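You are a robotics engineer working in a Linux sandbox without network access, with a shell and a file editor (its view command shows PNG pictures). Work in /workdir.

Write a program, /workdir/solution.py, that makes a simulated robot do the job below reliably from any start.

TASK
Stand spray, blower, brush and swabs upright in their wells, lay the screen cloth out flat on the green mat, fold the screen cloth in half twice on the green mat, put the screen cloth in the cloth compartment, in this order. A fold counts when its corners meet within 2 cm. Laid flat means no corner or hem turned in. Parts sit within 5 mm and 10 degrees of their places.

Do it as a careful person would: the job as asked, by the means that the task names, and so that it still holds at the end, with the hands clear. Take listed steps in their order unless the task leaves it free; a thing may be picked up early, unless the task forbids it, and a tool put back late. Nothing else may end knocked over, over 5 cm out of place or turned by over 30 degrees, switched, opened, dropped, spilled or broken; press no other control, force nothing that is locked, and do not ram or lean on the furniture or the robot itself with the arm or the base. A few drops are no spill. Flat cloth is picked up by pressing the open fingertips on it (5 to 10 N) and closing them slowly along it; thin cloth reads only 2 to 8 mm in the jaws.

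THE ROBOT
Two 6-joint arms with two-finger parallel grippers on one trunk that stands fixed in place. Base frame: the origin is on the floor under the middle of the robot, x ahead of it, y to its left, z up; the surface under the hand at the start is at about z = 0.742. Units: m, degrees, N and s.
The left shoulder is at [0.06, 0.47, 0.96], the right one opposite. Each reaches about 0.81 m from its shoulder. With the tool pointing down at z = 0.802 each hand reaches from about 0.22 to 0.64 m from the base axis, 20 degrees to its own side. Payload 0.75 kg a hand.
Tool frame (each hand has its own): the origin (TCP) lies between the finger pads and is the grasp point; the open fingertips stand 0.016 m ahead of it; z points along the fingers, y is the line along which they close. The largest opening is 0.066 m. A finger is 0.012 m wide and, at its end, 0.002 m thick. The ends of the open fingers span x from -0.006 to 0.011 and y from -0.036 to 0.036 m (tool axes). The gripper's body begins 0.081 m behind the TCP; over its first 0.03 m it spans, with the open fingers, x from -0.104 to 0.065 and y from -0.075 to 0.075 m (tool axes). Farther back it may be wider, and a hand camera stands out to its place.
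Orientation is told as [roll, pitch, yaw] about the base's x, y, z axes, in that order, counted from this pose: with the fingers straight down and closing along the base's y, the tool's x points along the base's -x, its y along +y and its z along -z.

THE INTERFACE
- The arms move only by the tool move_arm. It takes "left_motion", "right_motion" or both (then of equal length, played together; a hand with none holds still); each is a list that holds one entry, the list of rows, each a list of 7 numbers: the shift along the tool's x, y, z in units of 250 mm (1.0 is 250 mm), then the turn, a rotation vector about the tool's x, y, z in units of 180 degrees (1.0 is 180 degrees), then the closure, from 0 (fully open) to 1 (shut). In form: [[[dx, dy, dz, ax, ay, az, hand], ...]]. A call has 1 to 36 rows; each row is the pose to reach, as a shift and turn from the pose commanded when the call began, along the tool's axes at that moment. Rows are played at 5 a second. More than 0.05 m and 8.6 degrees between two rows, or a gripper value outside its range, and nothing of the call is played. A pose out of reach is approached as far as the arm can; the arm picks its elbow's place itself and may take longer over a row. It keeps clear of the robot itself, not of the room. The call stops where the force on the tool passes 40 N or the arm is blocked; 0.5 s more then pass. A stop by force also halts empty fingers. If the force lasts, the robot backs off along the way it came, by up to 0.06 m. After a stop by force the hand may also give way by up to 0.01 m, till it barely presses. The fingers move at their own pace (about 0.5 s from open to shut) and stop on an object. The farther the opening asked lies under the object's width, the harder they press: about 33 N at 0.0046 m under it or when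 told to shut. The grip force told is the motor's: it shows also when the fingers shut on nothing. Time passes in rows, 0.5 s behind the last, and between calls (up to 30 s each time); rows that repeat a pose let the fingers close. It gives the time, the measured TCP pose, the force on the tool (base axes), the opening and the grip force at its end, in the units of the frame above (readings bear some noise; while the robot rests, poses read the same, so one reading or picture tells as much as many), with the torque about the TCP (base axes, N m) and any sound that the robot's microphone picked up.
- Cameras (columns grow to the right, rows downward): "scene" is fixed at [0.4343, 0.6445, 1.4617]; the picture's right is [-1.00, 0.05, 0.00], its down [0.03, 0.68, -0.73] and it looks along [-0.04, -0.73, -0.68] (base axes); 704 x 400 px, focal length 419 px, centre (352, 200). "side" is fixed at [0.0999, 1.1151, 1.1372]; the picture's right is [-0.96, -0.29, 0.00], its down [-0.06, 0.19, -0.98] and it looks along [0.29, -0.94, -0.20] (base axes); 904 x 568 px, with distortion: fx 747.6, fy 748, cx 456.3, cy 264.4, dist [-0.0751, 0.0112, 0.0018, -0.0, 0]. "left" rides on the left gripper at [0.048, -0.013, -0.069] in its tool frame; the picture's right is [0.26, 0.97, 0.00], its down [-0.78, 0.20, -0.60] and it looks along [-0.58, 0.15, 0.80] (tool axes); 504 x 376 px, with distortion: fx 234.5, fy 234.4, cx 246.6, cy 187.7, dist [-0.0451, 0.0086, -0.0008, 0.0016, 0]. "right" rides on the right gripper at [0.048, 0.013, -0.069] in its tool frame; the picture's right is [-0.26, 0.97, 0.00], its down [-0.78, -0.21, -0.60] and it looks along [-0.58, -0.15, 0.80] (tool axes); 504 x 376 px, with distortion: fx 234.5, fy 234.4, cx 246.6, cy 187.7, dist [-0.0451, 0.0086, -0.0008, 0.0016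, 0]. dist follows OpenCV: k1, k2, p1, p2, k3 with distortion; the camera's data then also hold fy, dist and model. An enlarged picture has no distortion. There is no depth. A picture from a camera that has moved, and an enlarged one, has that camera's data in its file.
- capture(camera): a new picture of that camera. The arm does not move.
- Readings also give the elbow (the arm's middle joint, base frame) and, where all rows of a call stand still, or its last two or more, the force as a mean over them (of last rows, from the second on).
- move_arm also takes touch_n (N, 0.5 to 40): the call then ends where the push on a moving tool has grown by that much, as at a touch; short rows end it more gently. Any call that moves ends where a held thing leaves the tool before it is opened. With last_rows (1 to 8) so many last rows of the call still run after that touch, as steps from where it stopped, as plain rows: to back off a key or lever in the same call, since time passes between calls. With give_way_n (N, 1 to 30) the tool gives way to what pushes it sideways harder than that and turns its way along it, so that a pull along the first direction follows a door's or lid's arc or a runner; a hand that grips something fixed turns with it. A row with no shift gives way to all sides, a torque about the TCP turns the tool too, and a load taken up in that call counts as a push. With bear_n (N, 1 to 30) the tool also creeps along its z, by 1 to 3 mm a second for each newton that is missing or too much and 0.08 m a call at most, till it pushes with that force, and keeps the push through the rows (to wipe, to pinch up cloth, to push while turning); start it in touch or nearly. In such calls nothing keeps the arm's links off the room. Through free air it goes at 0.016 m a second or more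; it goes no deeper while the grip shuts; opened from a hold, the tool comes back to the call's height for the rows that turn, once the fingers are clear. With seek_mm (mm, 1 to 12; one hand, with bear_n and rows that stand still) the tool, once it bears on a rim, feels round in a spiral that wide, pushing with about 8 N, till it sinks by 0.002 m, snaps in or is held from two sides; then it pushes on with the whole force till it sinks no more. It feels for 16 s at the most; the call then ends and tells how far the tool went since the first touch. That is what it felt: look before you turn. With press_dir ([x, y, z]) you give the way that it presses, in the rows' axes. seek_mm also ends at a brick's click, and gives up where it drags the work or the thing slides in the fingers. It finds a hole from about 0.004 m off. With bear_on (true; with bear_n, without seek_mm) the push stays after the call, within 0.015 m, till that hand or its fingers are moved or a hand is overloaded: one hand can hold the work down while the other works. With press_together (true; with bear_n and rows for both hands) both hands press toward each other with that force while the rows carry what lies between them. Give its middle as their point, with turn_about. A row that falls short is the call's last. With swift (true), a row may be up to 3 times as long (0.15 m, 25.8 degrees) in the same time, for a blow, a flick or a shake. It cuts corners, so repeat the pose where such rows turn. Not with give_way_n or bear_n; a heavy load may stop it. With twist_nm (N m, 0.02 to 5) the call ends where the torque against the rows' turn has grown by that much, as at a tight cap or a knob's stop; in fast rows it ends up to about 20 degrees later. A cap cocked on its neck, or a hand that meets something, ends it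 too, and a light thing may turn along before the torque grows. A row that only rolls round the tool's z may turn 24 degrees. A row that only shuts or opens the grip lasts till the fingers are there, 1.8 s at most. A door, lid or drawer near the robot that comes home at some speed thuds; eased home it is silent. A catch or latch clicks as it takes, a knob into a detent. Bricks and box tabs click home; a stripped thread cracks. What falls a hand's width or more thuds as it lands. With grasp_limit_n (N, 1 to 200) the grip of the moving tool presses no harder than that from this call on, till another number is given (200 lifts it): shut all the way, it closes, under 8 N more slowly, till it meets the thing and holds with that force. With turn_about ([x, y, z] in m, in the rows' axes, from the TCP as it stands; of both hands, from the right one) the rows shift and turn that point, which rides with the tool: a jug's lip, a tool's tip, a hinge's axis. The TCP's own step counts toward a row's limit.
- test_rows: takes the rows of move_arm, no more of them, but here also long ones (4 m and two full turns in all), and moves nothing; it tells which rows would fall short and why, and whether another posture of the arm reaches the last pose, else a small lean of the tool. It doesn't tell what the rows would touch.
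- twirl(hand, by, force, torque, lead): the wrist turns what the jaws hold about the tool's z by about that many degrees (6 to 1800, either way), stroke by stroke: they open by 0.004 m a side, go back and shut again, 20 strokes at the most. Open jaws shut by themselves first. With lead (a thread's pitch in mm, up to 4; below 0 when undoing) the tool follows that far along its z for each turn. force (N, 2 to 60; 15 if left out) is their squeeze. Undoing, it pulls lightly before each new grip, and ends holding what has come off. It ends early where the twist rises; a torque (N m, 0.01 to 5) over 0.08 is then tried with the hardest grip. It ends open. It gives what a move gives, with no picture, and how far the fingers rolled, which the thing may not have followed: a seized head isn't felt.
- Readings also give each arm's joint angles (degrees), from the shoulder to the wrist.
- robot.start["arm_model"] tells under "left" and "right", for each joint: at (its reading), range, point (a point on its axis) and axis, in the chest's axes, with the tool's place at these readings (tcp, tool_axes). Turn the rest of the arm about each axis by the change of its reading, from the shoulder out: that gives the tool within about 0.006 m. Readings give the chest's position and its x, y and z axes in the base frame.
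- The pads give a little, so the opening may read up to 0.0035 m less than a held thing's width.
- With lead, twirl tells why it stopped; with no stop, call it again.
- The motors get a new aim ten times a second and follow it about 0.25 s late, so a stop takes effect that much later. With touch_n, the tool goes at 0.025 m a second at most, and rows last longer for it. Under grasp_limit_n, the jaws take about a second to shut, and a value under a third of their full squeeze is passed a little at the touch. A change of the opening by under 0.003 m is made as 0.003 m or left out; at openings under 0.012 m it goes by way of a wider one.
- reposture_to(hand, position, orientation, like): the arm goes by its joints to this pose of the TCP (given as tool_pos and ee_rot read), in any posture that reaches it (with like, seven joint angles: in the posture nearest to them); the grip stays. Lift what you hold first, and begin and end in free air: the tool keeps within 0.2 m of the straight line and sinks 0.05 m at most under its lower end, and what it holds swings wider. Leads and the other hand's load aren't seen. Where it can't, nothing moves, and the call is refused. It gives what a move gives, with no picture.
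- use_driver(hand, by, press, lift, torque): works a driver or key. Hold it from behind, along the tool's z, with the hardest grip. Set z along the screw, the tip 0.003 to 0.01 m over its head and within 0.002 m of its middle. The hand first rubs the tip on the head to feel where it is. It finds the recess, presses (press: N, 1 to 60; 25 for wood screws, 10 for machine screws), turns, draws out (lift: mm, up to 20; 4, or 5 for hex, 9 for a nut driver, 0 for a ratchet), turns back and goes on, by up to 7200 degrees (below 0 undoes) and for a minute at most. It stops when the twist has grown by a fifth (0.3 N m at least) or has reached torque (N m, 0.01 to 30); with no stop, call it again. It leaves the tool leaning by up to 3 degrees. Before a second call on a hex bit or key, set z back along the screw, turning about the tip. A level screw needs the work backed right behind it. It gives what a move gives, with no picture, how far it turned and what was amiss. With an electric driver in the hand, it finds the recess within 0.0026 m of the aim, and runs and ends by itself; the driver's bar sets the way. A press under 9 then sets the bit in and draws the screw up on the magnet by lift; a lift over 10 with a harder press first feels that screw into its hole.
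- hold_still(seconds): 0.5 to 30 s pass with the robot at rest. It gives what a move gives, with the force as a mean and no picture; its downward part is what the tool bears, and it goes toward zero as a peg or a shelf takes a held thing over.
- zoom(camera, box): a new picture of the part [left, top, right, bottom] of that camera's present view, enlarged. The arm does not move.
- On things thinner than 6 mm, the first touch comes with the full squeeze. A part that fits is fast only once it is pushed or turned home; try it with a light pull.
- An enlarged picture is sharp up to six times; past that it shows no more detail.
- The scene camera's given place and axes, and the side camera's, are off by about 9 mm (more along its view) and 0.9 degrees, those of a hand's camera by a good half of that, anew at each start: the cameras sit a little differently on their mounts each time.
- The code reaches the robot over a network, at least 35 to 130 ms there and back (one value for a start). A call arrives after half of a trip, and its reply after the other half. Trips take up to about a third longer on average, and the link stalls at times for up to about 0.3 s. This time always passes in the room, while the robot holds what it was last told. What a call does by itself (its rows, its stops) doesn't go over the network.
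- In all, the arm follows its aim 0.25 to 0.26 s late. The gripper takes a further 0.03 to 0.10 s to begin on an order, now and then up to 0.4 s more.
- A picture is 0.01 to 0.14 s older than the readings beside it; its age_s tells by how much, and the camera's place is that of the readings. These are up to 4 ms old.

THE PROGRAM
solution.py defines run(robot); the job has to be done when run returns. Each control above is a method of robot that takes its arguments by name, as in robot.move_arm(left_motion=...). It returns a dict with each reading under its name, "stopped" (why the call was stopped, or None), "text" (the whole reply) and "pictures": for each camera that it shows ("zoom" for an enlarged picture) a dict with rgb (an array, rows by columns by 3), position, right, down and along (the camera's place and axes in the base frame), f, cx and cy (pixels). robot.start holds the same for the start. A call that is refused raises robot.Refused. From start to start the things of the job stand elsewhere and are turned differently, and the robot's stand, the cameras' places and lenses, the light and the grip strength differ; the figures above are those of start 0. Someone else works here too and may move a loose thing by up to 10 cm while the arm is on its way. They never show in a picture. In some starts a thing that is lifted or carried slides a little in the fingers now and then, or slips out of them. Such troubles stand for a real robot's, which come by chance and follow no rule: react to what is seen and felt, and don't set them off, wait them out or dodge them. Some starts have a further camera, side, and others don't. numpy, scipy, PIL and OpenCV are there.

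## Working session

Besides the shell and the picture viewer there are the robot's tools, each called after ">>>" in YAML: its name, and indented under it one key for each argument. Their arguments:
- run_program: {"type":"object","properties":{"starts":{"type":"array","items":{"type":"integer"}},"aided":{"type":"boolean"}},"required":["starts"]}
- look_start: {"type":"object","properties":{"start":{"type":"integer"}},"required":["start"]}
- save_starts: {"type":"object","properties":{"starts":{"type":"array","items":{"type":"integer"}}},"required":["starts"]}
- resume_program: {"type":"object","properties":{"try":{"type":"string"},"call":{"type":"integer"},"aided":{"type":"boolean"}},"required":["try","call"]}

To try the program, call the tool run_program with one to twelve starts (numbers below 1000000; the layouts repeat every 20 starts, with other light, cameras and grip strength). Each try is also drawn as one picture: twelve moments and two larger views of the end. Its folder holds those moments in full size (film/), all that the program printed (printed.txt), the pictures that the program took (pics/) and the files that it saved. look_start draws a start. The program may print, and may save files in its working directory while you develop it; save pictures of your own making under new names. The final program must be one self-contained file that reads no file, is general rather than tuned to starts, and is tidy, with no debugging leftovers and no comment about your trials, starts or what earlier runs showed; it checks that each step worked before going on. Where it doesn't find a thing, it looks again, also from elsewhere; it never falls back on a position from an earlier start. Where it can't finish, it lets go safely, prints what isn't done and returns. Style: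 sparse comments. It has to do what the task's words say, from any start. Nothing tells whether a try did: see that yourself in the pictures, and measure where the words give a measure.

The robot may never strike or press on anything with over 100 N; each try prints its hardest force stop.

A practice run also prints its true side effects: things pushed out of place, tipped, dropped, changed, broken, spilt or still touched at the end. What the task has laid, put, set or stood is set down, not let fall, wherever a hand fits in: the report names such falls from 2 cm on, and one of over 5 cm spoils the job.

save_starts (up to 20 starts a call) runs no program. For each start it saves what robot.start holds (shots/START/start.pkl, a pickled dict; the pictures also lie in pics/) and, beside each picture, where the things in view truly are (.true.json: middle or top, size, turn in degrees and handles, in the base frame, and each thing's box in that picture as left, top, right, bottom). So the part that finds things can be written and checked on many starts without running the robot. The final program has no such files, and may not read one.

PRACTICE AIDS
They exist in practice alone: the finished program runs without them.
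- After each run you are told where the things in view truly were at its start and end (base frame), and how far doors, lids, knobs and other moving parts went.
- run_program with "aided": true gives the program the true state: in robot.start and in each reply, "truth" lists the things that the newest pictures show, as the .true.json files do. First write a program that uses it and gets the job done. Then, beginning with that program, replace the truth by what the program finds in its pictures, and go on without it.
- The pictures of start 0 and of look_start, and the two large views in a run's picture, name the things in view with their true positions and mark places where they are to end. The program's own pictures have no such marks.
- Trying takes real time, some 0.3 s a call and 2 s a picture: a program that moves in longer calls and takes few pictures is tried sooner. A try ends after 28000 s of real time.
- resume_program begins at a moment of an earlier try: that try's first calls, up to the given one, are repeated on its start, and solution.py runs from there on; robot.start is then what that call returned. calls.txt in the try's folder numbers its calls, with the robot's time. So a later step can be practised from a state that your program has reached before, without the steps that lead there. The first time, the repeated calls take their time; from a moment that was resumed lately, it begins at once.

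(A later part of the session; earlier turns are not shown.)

View /workdir/tmp/g.png

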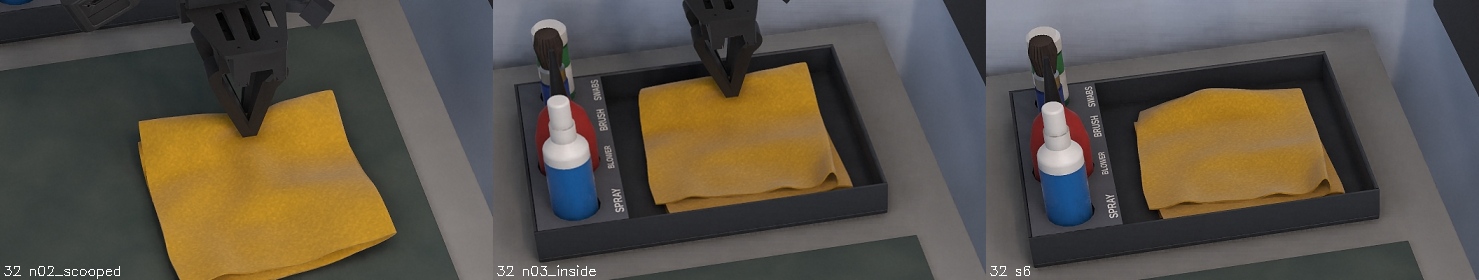

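```bash
cd /workdir; wc -l src/*; cat src/i_folds.py src/g_fingers.py
```

```text
   202 src/a_geometry.py
   408 src/b_arms.py
   189 src/c_calibration.py
   295 src/d_items.py
   161 src/e_sheet.py
   386 src/f_wells.py
   146 src/g_fingers.py
   190 src/h_spread.py
   116 src/i_folds.py
    30 src/z_run.py
  2123 total
# ---------------------------------------------------------------- folding and stowing the cloth

HALF = CLOTH / 2
TENT = 0.04
ROUNDS = 30
# How far the sides of a flat cloth may be off in length and in straightness. Creases add to it with each laying.
FLAT = (0.012, 0.0105)
CLOTH_STEPS = ["lay the cloth out flat", "fold it once", "fold it a second time", "put it in its compartment"]
SCOOP = 0.041
STOW_SCOOP = 0.046
STOW_TILT = 7
SHORT = 0.008
# The fingertips' x from the mat's middle and their height in the first fold.
SPINE_LAY = [(0.0, 0.157), (0.07, 0.147), (0.02, 0.122), (-0.087, 0.04), (-0.127, 0.012)]


def arc(start, end):
    return [at(start + (end - start) * (1 - np.cos(angle)) / 2, MAT_Z + 0.018 + 0.062 * np.sin(angle))
            for angle in np.radians([25, 50, 75, 100, 125, 150, 180])]


class Folder(Spreader):
    """Spreads the cloth, folds it from far to near and from right to left, and slides it into the case."""

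    def __init__(self, fingers, mat, packer):
        super().__init__(fingers, mat)
        self.packer, self.done, self.tolerance = packer, 0, np.array(FLAT)

    def lies_as(self, sheet, depth, width, within):
        """Whether the cloth lies on the mat, square to it, as a rectangle of this size."""
        log("misfit", depth, width, np.round(sheet.misfit(depth, width), 4), round(sheet.box.yaw, 1))
        return ((np.array(sheet.misfit(depth, width)) < within).all() and abs(sheet.box.yaw) < 15
                and (abs(self.mat.local(sheet.box.corners())) < self.mat.size / 2).all())

    def fold_first(self, sheet):
        """Pinches the cloth up at the middles of its sides, so that it hangs doubled, and lays it down so."""
        options, turn = {}, self.mat.yaw - sheet.box.yaw
        for side, (near, far) in zip(HANDS[::-1], sheet.corners().swapaxes(0, 1)):
            middle = (near + far) / 2 - SIGN[side] * 0.014 * sheet.box.axes[1]
            options[side] = self.fingers.grips(side, [(0, middle, unit(far - near))], (), (0,), TENT, TENT / 2)
        grips = self.pair_up(options, turn, SPINE_LAY)
        if grips is None:
            return self.step(sheet)
        self.fingers.pinch(sheet, grips, TENT, tries=1)
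        self.done = 2
        self.hang_and_lay(turn, SPINE_LAY)

    def fold_second(self, strip):
        """Scoops up the right end and carries it over onto the left one, where it unrolls ahead of the fingers."""
        fingers, (start, end) = self.fingers, strip.corners().mean(0)
        way = unit(end - start)
        self.rig.park("left")
        yaw = fingers.scoop(strip, start + HALO * way, way, [(point, 0) for point in arc(start, end)], SCOOP)
        self.done, tip = 3, fingers.tip("right")[:2]
        log("second", start, tip, end, self.rig.arms["right"].gap)
        stop = tip + way * ((start + end - 2 * tip) @ way - SHORT)
        note("scooped", self.rig, pts=around(at(tip, 0.76), 0.09))
        fingers.carry(0.1, right=[fingers.pose("right", point, yaw) for point in arc(tip, stop)])
        note("over", self.rig, pts=around(at(stop, 0.76), 0.1))
        self.around, self.trail = end - HALF / 2 * way, unit([1, 1])
        fingers.brush_off({"right": way})

    def stow(self, packet):
        """Scoops the packet up by its fold and draws it low over the case's wall. Gives whether it lies inside."""
        fingers, packer = self.fingers, self.packer
        packer.find_case()
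        fingers.obstacles = packer.obstacles(None)
        case, (start, end) = packer.case, packet.corners().mean(0)
        way = unit(end - start)
        turn = case.yaw + 90 - bearing(way)

        def keys(depth):
            last = depth - norm(end - start) / 2
            steps = (0.255, 0.82), (0.125, 0.83), (0.015, 0.83), (last, 0.8), (last, 0.77)
            return [(at(start + depth * way, 0.78), 0)] + [(at(case.point([COMPARTMENT[0], y]), z), turn) for y, z in steps]

        yaw = fingers.scoop(packet, start + HALO * way, way, keys(0.04), STOW_SCOOP, STOW_TILT)
        depth = (fingers.tip("right")[:2] - start) @ way
        log("stow", start, depth, self.rig.arms["right"].gap)
        note("scooped", self.rig, pts=around(fingers.tip("right"), 0.1))
        self.around, self.trail = case.point(COMPARTMENT), None
        fingers.carry(0.09, right=[fingers.pose("right", point, yaw + more) for point, more in keys(depth)])
        note("inside", self.rig, pts=around(at(self.around, 0.76), 0.1))
        fingers.release("right", opening=0.04)
        view = packer.find_case()
        packet = sheet_in([view, self.rig.look("scene")], FLOOR_Z + 0.007)
        packer.confirm(view)
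        if packet is None:
            return False
        packet.views = [view, view]
        note("stowed", self.rig, packet)
        log("off", packer.case.local(packet.box.centre) - COMPARTMENT, packet.box.yaw - packer.case.yaw, packet.misfit(HALF, HALF))
        return (abs(packer.case.local(packet.outline) - COMPARTMENT).max() < COMPARTMENT_SIZE / 2
                and abs(packet.box.size - HALF).max() < 0.025)

    def work(self):
        for _ in range(ROUNDS):
            sheet = self.look()
            try:
                if self.done == 3 and self.lies_as(sheet, HALF, HALF, 0.03):
                    if self.stow(sheet):
                        return
                elif self.done == 2 and self.lies_as(sheet, HALF, CLOTH, 0.025):
                    self.fold_second(sheet)
                elif self.lies_as(sheet, CLOTH, CLOTH, self.tolerance):
                    self.done = 1
                    self.fold_first(sheet)
                else:
                    self.done = 0
                    if max(sheet.misfit(CLOTH, CLOTH)) < 0.03:
                        self.tolerance = np.minimum(self.tolerance + 0.002, 1.5 * np.array(FLAT))
                    self.step(sheet)
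            except Lost:
                log("LOST", [line.strip() for line in traceback.format_exc().split("\n") if "File" in line][-3:])
            self.fingers.put_down()
        raise GiveUp("the cloth could not be folded")
# ---------------------------------------------------------------- taking and putting down cloth

PINCH = 0.046
PINCH_DEPTH = 0.027
PINCH_FORCE = 7
EMPTY = 0.0006
SIGN = {"left": 1, "right": -1}

Grip = namedtuple("Grip", "cost pose way")


def other_than(side):
    return HANDS[side == "left"]


class Fingers:
    """The two hands as they take, carry and put down cloth."""

    def __init__(self, rig, obstacles):
        self.rig, self.arms, self.obstacles = rig, rig.arms, obstacles
        self.misses = 0

    def holding(self):
        return [side for side in HANDS if self.arms[side].closure > 0.9]

    def tip(self, side):
        return tip_of(self.arms[side].pose)

    def pose(self, side, point, yaw):
        """The pose with the fingertips at this point."""
        pose = self.arms[side].reach(point, yaw, ahead=TIP)
        if pose is None:
            raise Lost
        return pose

    def grips(self, side, hems, keys=(), swings=(0, 20, -20, 40, -40), opening=PINCH, depth=PINCH_DEPTH):
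        """Grips on these hems from which the keys, as (point, turn), can be reached; the best first."""
        arm, grips = self.arms[side], []
        for (cost, point, way), swing, turn in itertools.product(hems, swings, (90, -90)):
            closing = bearing(way) + swing
            middle = point + way * depth - towards(closing) * opening / 2
            pose = arm.level(at(middle, CLOTH_Z), closing + turn)
            if pose is None or middle[0] < 0.262 or room([pose, raised(pose, 0.05)], opening, self.obstacles) < 0.006:
                continue
            route = [pose, arm.reach(pose[0] + 0.12 * UP, closing + turn)]
            route += [arm.reach(key, closing + turn + more, ahead=TIP) for key, more in keys]
            if all(route):
                rolls = np.array([wrap(arm.yaw(step) - arm.outward(step[0])) for step in route])
                if abs(np.diff(rolls)).max() < 170:
                    grips.append(Grip(cost + abs(swing) / 20 + lean_of(pose) / 20 + abs(rolls).max() / 120, pose, towards(closing)))
        return sorted(grips, key=lambda grip: grip.cost)

    def touch(self, sheet, poses, opening=PINCH, height=0.002, reach=0.01):
        """Checks from close by where the cloth is, and presses the open fingertips on it."""
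        rig = self.rig
        if rig.move(speed=0.22, closures=dict.fromkeys(poses, 1 - opening / JAW),
                    **{side: self.arms[side].above(pose, 0.12) for side, pose in poses.items()}):
            raise Lost
        if sheet:
            poses = {side: (pose[0] + at(sheet.shift_in(rig.look(side), tip_of(pose)[:2], reach), 0), pose[1])
                     for side, pose in poses.items()}
        stopped = rig.move(speed=0.14, **{side: raised(pose, height + 0.02) for side, pose in poses.items()})
        rig.settle(*poses, within=0.0015)
        if stopped or any(norm(self.arms[side].pose[0] - self.arms[side].goal[0]) > 0.008 for side in poses):
            raise Lost
        rig.move(speed=0.06, relax=False, **{side: raised(pose, height) for side, pose in poses.items()})
        for side in poses:
            rig.press(side, PINCH_FORCE, bear_on=True)

    def missed(self, sides):
        """Takes the push off these shut hands, and tells which of them are empty."""
        goals = {side: self.arms[side].goal for side in sides}
        for height in (0.004, 0.018):
            self.rig.move(speed=0.06, **{side: raised(goal, height) for side, goal in goals.items()})
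        log("pinched", [(side, self.arms[side].gap) for side in sides])
        return [side for side in sides if self.arms[side].gap < EMPTY]

    def pinch(self, sheet, grips, opening=PINCH, height=0.002, tries=3):
        """Pinches the cloth up. A hand that misses tries again farther in."""
        self.misses += 1
        for attempt in range(tries):
            self.touch(sheet, {side: (grip.pose[0] + at(grip.way, 0) * 0.004 * attempt, grip.pose[1])
                               for side, grip in grips.items()}, opening, height, 0.03 if attempt else 0.01)
            for side in grips:
                for rows in (6, 2, 2):
                    if not self.rig.press(side, PINCH_FORCE, 0.0, rows=rows):
                        break
            grips = {side: grips[side] for side in self.missed(grips)}
            if not grips:
                self.misses = 0
                return
        raise Lost

    def scoop(self, sheet, point, way, keys, opening=PINCH, tilt=3):
        """Takes all layers at an edge with the right hand: one finger stays on them, the other sweeps in."""
        arm = self.arms["right"]
        grip = next(iter(self.grips("right", [(0, point, way)], keys, (0,), opening, opening - 0.006)), None)
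        if grip is None:
            raise Lost
        axes = rotation(np.radians(-tilt) * at(left_of(way), 0)) @ grip.pose[1]
        self.touch(sheet, {"right": (tip_of(grip.pose) - TIP * axes[:, 2], axes)}, opening)
        position, axes = arm.aim
        plan = [(arm.inverse(position + at(way, 0) * opening / 2 * part, axes, arm.wanted), arm.closure + (1 - arm.closure) * part)
                for part in np.arange(1, 9) / 8]
        if self.rig.send({"right": plan}, bear_n=PINCH_FORCE, press_dir=(-UP @ axes).tolist()):
            self.rig.press("right", PINCH_FORCE, 0.0, rows=2)
        arm.aim = (at(arm.aim[0], arm.forward(arm.joints)[0][2]), arm.aim[1])
        arm.goal, arm.wanted, arm.aim_known = arm.pose, arm.joints, False
        if self.missed(["right"]):
            raise Lost
        return arm.yaw(grip.pose)

    def carry(self, speed, **routes):
        stopped = self.rig.move(speed=speed, **routes)
        if stopped or any(self.arms[side].gap < EMPTY for side in routes):
            raise Lost

    def release(self, *sides, opening=0.03):
        if sides:
            self.rig.jaws(dict.fromkeys(sides, opening), rows=3)
            self.rig.lift(*sides)

    def brush_off(self, ways, opening=0.03):
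        """Lets go of hems that were carried over, and leaves along these ways so that they are pushed open."""
        self.rig.jaws(dict.fromkeys(ways, opening), rows=3)
        ends = {}
        for side, way in ways.items():
            arm = self.arms[side]
            poses = (arm.reach(tip_of(arm.goal) + at(way * far, 0.003), arm.yaw(arm.goal), ahead=TIP) for far in (0.042, 0.03, 0.02))
            ends[side] = next(filter(None, poses), arm.goal)
        self.rig.move(speed=0.07, relax=False, **ends)
        self.rig.lift(*ways)

    def put_down(self):
        """Lays down whatever still hangs from a hand, and lifts both hands clear."""
        self.release(*[side for side in self.holding() if self.arms[side].gap < EMPTY])
        sides = self.holding()
        high = [side for side in sides if self.tip(side)[2] > MAT_Z + 0.04]
        if len(sides) == 1 and high:
            self.rig.park(other_than(sides[0]))
        routes = {side: self.arms[side].reach(np.array([0.5, SIGN[side] * 0.08 - 0.03, MAT_Z + 0.015]),
                                              self.arms[side].yaw(self.arms[side].goal), ahead=TIP) for side in high}
        if routes and all(routes.values()):
            self.rig.move(**routes)
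        self.release(*sides)
        self.rig.lift(*HANDS)
```

```bash
cd /workdir; cat src/h_spread.py src/z_run.py; cat dev/x33.py
```

```text
# ---------------------------------------------------------------- spreading the cloth

# The fingertips' x from the mat's middle and their height as the cloth hangs and as it is laid.
LAY = [(-0.1, 0.315), (-0.22, 0.295), (-0.165, 0.263), (0.072, 0.048), (0.108, 0.01)]


class Spreader:
    """Works the cloth out of its heap until it lies flat on the mat."""

    def __init__(self, fingers, mat):
        self.fingers, self.rig, self.mat = fingers, fingers.rig, mat
        self.around, self.trail = mat.point([-0.1, 0.22]), None

    def look(self):
        sheet = see_cloth(self.rig, self.around, [side for side in HANDS if side not in self.fingers.holding()])
        self.around = sheet.centre
        note("look", self.rig, sheet)
        return sheet

    def draw_out(self, sheet, corner):
        """Hangs the cloth up by a corner, or else by its middle, and draws it out. Gives the hand that holds it."""
        if corner:
            hems, inward, swings = corner.hems(), corner.inward, (0, 20, -20)
        else:
            depth = cv2.distanceTransform(sheet.mask.astype(np.uint8), cv2.DIST_L2, 3)
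            middle = sheet.grid.xy[np.unravel_index(depth.argmax(), depth.shape)]
            hems, inward, swings = [(0, middle, way) for way in towards(np.arange(0, 180, 30)).T], None, (0,)
        spot, choices = hems[0][1], []
        for side, sign in SIGN.items():
            turn = 0 if inward is None else wrap(-90 * sign - bearing(inward))
            top, end = np.array([0.35, -0.1 * sign]), np.array([0.35, 0.27 * sign])
            keys = [(at(spot, 0.9), 0), (at((spot + top) / 2, 1.1), turn / 2), (at(top, 1.15), turn),
                    (at(end - [0, 0.03 * sign], 0.775), turn), (at(end, 0.758), turn)]
            choices += [(side, grip, keys) for grip in self.fingers.grips(side, hems, keys, swings)]
        if not choices:
            return None
        side, grip, keys = min(choices, key=lambda choice: choice[1].cost)
        self.rig.park(other_than(side))
        self.fingers.pinch(sheet if corner else None, {side: grip}, height=0.002 if corner else 0.012)
        self.around, self.trail = keys[-1][0][:2] - [0, 0.22 * SIGN[side]], None
        yaw = self.rig.arms[side].yaw(grip.pose)
        self.fingers.carry(0.19, **{side: [self.fingers.pose(side, key, yaw + turn) for key, turn in keys]})
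        self.trail = np.array([0, -SIGN[side]])
        return side

    def lay_points(self, side, span, steps):
        """Fingertip places, from steps of (x from the mat's middle, height), with the hands this far apart."""
        return [at(self.mat.point([x, 0.02 + SIGN[side] * span / 2]), MAT_Z + height) for x, height in steps]

    def lay_poses(self, side, yaw, span, steps):
        """The poses for these steps, with the yaw nearest to this one that the hand can have in them all."""
        for change in sorted(range(-180, 180, 15), key=abs):
            poses = [self.rig.arms[side].reach(point, yaw + change, ahead=TIP) for point in self.lay_points(side, span, steps)]
            if all(poses):
                return poses
        raise Lost

    def swing(self, poses, turn, steps):
        """The routes that lift both hands from these poses, take them round by the turn and on through the steps."""
        half, routes = (tip_of(poses["left"]) - tip_of(poses["right"])) / 2, {}
        for side, arm in self.rig.arms.items():
            lifted = arm.above(poses[side], 0.06)
            rest = self.lay_poses(side, arm.yaw(lifted) + turn, 2 * norm(half), steps)
            position, axes = arm.line(lifted, rest[0], 2)[0]
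            bulge = SIGN[side] * (1 - np.cos(np.radians(turn / 2))) * yawed(turn / 2) @ half
            routes[side] = [lifted, arm.reach(position + bulge, arm.yaw((position, axes))) or (position, axes)] + rest
        return routes

    def pair_up(self, options, turn, steps):
        """The best grips with which the arms stay apart, or None. A hand without options keeps its hold."""
        arms = self.rig.arms
        for pair in sorted(itertools.product(*options.values()), key=lambda pair: sum(grip.cost for grip in pair))[:10]:
            grips = dict(zip(options, pair))
            poses = {side: grips[side].pose if side in grips else arm.goal for side, arm in arms.items()}
            with contextlib.suppress(Lost):
                routes = {side: [arms[side].above(poses[side], 0.12 * (side in grips)), poses[side]] + route
                          for side, route in self.swing(poses, turn, steps).items()}
                if self.rig.gaps(self.rig.paths(routes, 0.4)).min() > 0.006:
                    return grips
        return None

    def plan_lay(self, hems, held=None):
        """The cost, the grips and the turn that bring two places on the cloth side by side; or None."""
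        line = hems["left"][0][1] - hems["right"][0][1]
        turn, options = wrap(self.mat.yaw + 90 - bearing(line)), {}
        for side in HANDS:
            if side != held:
                keys = [(point, turn) for point in self.lay_points(side, norm(line), LAY)]
                options[side] = line[1] > -0.05 and self.fingers.grips(side, hems[side], keys)
                if not options[side]:
                    return None
        grips = self.pair_up(options, turn, LAY)
        return grips and (abs(turn) / 60 + sum(grip.cost for grip in grips.values()), grips, turn)

    def hang_and_lay(self, turn, steps):
        """Hangs what both hands hold up between them at the first step, pulls it taut and carries it through the others."""
        fingers, arms = self.fingers, self.rig.arms
        self.around, self.trail = self.mat.point([-0.03, 0.03]), None
        span = norm(fingers.tip("left") - fingers.tip("right"))
        routes = self.swing({side: arm.goal for side, arm in arms.items()}, turn, steps)
        fingers.carry(0.17, **{side: route[:3] for side, route in routes.items()})
        for _ in range(2):
            self.rig.press("right", 2, rows=15, way=-at(self.mat.axes[1], 0))
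            span, before = norm(fingers.tip("left") - fingers.tip("right")) - 0.002, span
            if span < before + 0.035:
                break
        log("span", span, [arm.gap for arm in arms.values()])
        note("hung", self.rig)
        routes = {side: self.lay_poses(side, arms[side].yaw(route[-1]), span, steps[1:]) for side, route in routes.items()}
        fingers.carry(0.17, **{side: route[:1] for side, route in routes.items()})
        fingers.carry(0.14, **{side: route[1:] for side, route in routes.items()})
        self.trail = unit(self.mat.axes[0] * (steps[1][0] - steps[-1][0]))

    def lag(self, sheet, point):
        """How far a point lies from the end that hung lowest. That end is a true corner, and not a fold."""
        return np.inf if self.trail is None else (sheet.outline @ self.trail).max() - point @ self.trail

    def lay_by_best(self, sheet, pairs, held=None, finish=True):
        """Lays the cloth by the best of these pairs of holds, given as (cost, left one, right one)."""
        def plans():
            for cost, left, right in sorted(pairs, key=lambda pair: pair[0])[:60]:
                line = left.point - right.point
                plan = self.plan_lay({"left": left.hems(-line), "right": right.hems(line)}, held)
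                if plan:
                    log("  plan", round(cost + plan[0], 2), round(cost, 2), [(type(h).__name__, h.point, round(float(h.flaw), 2)) for h in (left, right)], "turn", round(plan[2]))
                    yield cost + plan[0], *plan[1:]

        plan = min(itertools.islice(plans(), 6), key=lambda plan: plan[0], default=None)
        if plan is None:
            return False
        _, grips, turn = plan
        self.fingers.pinch(sheet, grips)
        self.hang_and_lay(turn, LAY)
        if finish:
            arms = self.rig.arms
            ways = {side: towards(bearing(grip.way) + arms[side].yaw(arms[side].goal) - arms[side].yaw(grip.pose))
                    for side, grip in grips.items()}
            ways = {side: way for side, way in ways.items() if way[0] > 0.7}
            if ways:
                self.fingers.release(*[side for side in HANDS if side not in ways])
                self.fingers.brush_off(ways)
        return True

    def lay_by_hem(self, sheet, held=None):
        """Lays the cloth by two holds that look like the ends of one hem, if there are such."""
        holds, spread, pairs = sheet.holds(), sheet.area / CLOTH ** 2, []
        holds += [v for v in sheet.vertices if v.flaw >= CLEAN and self.lag(sheet, v.tip) < 0.02 and 50 < v.angle < 130]
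        ends = {side: [Hold(self.fingers.tip(side)[:2])] if side == held else holds for side in HANDS}
        for left, right in itertools.product(*ends.values()):
            span = norm(left.point - right.point)
            if not (0.19 if held else 0.21) < span < CLOTH + 0.012:
                continue
            trailing = any(self.lag(sheet, hold.point) < 0.05 and (held or isinstance(hold, Vertex)) for hold in (left, right))
            if spread > 0.76 or trailing and (held or spread > 0.53):
                sag = sheet.gap_to(np.linspace(left.point, right.point, 12)[2:-2]).max()
                if sag < 0.03:
                    pairs.append((2 * (left.flaw + right.flaw) + sag / 0.012 + abs(CLOTH - 0.012 - span) / 0.04 - trailing, left, right))
        return self.lay_by_best(sheet, pairs, held)

    def widen(self, held):
        """With a corner in hand, lays the cloth by a hem near the opposite corner, then by the next corner."""
        sheet, anchor = self.look(), Hold(self.fingers.tip(held)[:2])
        reach = norm(sheet.outline - anchor.point)
        log("widen", held, reach.max())
        if reach.max() < 1.12 * CLOTH:
            return
        pairs = []
        for hold in sheet.holds(0.02):
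            aside = norm(hold.point - sheet.outline[reach.argmax()])
            if abs(aside - 0.085) < 0.035:
                cost = abs(aside - 0.08) / 0.02 + 2 * hold.flaw - norm(hold.point - anchor.point) / 0.03
                pairs.append((cost, *(anchor, hold)[::SIGN[held]]))
        if self.lay_by_best(sheet, pairs, held, finish=False):
            self.fingers.release(other_than(held))
            self.lay_by_hem(self.look(), held)

    def step(self, sheet):
        """One move that brings the cloth nearer to lying flat. After misses it tries other holds."""
        misses = self.fingers.misses
        if misses < 2 and self.lay_by_hem(sheet):
            return
        if self.trail is None:
            corners = [(v.flaw - 4 * norm(v.point - sheet.centre), v) for v in sheet.vertices if v.flaw < CLEAN]
        else:
            corners = [(v.flaw + self.lag(sheet, v.tip) / 0.025, v) for v in sheet.vertices if self.lag(sheet, v.tip) < 0.06]
        corners = [v for _, v in sorted(corners, key=lambda corner: corner[0])][max(0, misses - 1):]
        log("draw", self.trail, misses, [(v.point, round(v.flaw, 2)) for v in corners])
        held = next(filter(None, (self.draw_out(sheet, corner) for corner in corners + [None])), None)
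        if held:
            self.widen(held)
# ---------------------------------------------------------------- the job

def withdraw(rig):
    rig.lift(*HANDS, height=TRAVEL_Z)
    rig.park()


def run(robot):
    rig, items, packer, folder = Rig(robot), kit(), None, None
    try:
        mat = calibrate(rig)
        packer = Packer(rig, mat, items)
        packer.find_case()
        for item in items:
            packer.pack(item)
        packer.heap = packer.heap[:0]
        withdraw(rig)
        folder = Folder(Fingers(rig, packer.obstacles(None)), mat, packer)
        folder.work()
        print("The kit is packed.")
    except Exception as trouble:
        log(traceback.format_exc())
        undone = [f"stand the {item.name} in its well" for item in items if not item.packed]
        undone += CLOTH_STEPS[folder.done if folder else 0:]
        print(f"Stopped: {str(trouble) or type(trouble).__name__}. Not done: {', '.join(undone)}.")
        if packer and packer.held:
            packer.set_down(packer.loose()[0])
        elif folder:
            folder.fingers.put_down()
    withdraw(rig)
def go(rig, speed=.08, **routes):
    paths = rig.paths({s: [rig.arms[s].goal] + (r if isinstance(r, list) else [r]) for s, r in routes.items()}, speed)
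    for s in routes:
        if not rig.arms[s].aim_known and rig.arms[s].goal[0][2] > TABLE_Z + 0.04: rig.synchronise(s)
        rig.arms[s].can(paths[s][-1]) or log('cannot', s)
    return rig.follow({s: p[1:] for s, p in paths.items()})
def run(robot):
  try:
    rig, th = adopt(robot, '/workdir/runs/039_start32/items.ckpt', 358); mat = th['mat']; P = packer_of(rig, th)
    D = folder_of(rig, mat, P, (.39, -.1)); F = D.fingers; arm = rig.arms['right']; A = rig.arms['left']
    op1, inset, lift, far, low, op = [(.046, .007, .085, .048, .029, .05), (.036, .007, .085, .048, .029, .05)][variant()]
    strip = D.look(); rig.park('right'); c0 = true_corners(rig)
    moved = lambda: log('moved', ((true_corners(rig) - c0) * 1000).round().tolist())
    C = strip.corners(); a, b = C.mean(0); way = unit(b - a); c = (a + b) / 2; edge = C[0].mean(0); inward = unit(c - edge); psi = bearing(inward)
    ax = facing(psi - 3, 35); pa = P_(at(edge + inward * inset, CLOTH_Z + .003), ax)
    go(rig, .2, left=raised(pa, .1)); rig.jaws({'left': op1}); go(rig, .12, left=raised(pa, .02)); rig.settle('left'); go(rig, .06, left=pa)
    rig.press('left', 7, bear_on=True); shut(rig, 'left'); F.missed(['left'])
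    tip = F.tip('left')[:2]; up = P_(at(tip, MAT_Z + lift), ax)
    go(rig, .06, left=up); shot(rig, 's1', c, .08, .05); moved()
    bx = facing(psi, -28); spot = tip + inward * far; pb = P_(at(spot, MAT_Z + low), bx); back = lambda p, d: (p[0] - d * p[1][:, 2], p[1])
    go(rig, .2, right=raised(back(pb, .07), .05)); rig.jaws({'right': op}); go(rig, .1, right=back(pb, .05)); rig.settle('right')
    save('h1.png', rig.look('right').rgb)
    go(rig, .06, right=pb); rig.settle('right'); shot(rig, 's2', c, .08, .05)
    rig.jaws({'right': 0}, rows=6); rig.jaws({'right': 0}); moved()
    rig.jaws({'left': .025}); go(rig, .1, left=[back(A.goal, .03), raised(back(A.goal, .03), .06)]); rig.park('left'); shot(rig, 's3', c, .08, .05)
    yaw = psi; ell = .147 - .025; c = spot + inward * .02
    F.carry(.1, right=F.pose('right', at(c, MAT_Z + ell + .03), yaw)); shot(rig, 's4', c)
    F.carry(.12, right=[F.pose('right', at(c + way * y, MAT_Z + h), yaw) for y, h in ((.1, ell + .02), (.05, ell - .005), (.07 - ell, .04), (.03 - ell, .014))])
    shot(rig, 's5', c, .11, .05)
    F.release('right'); shot(rig, 's6', c, .11, .05)
  except Exception: log(traceback.format_exc())
```

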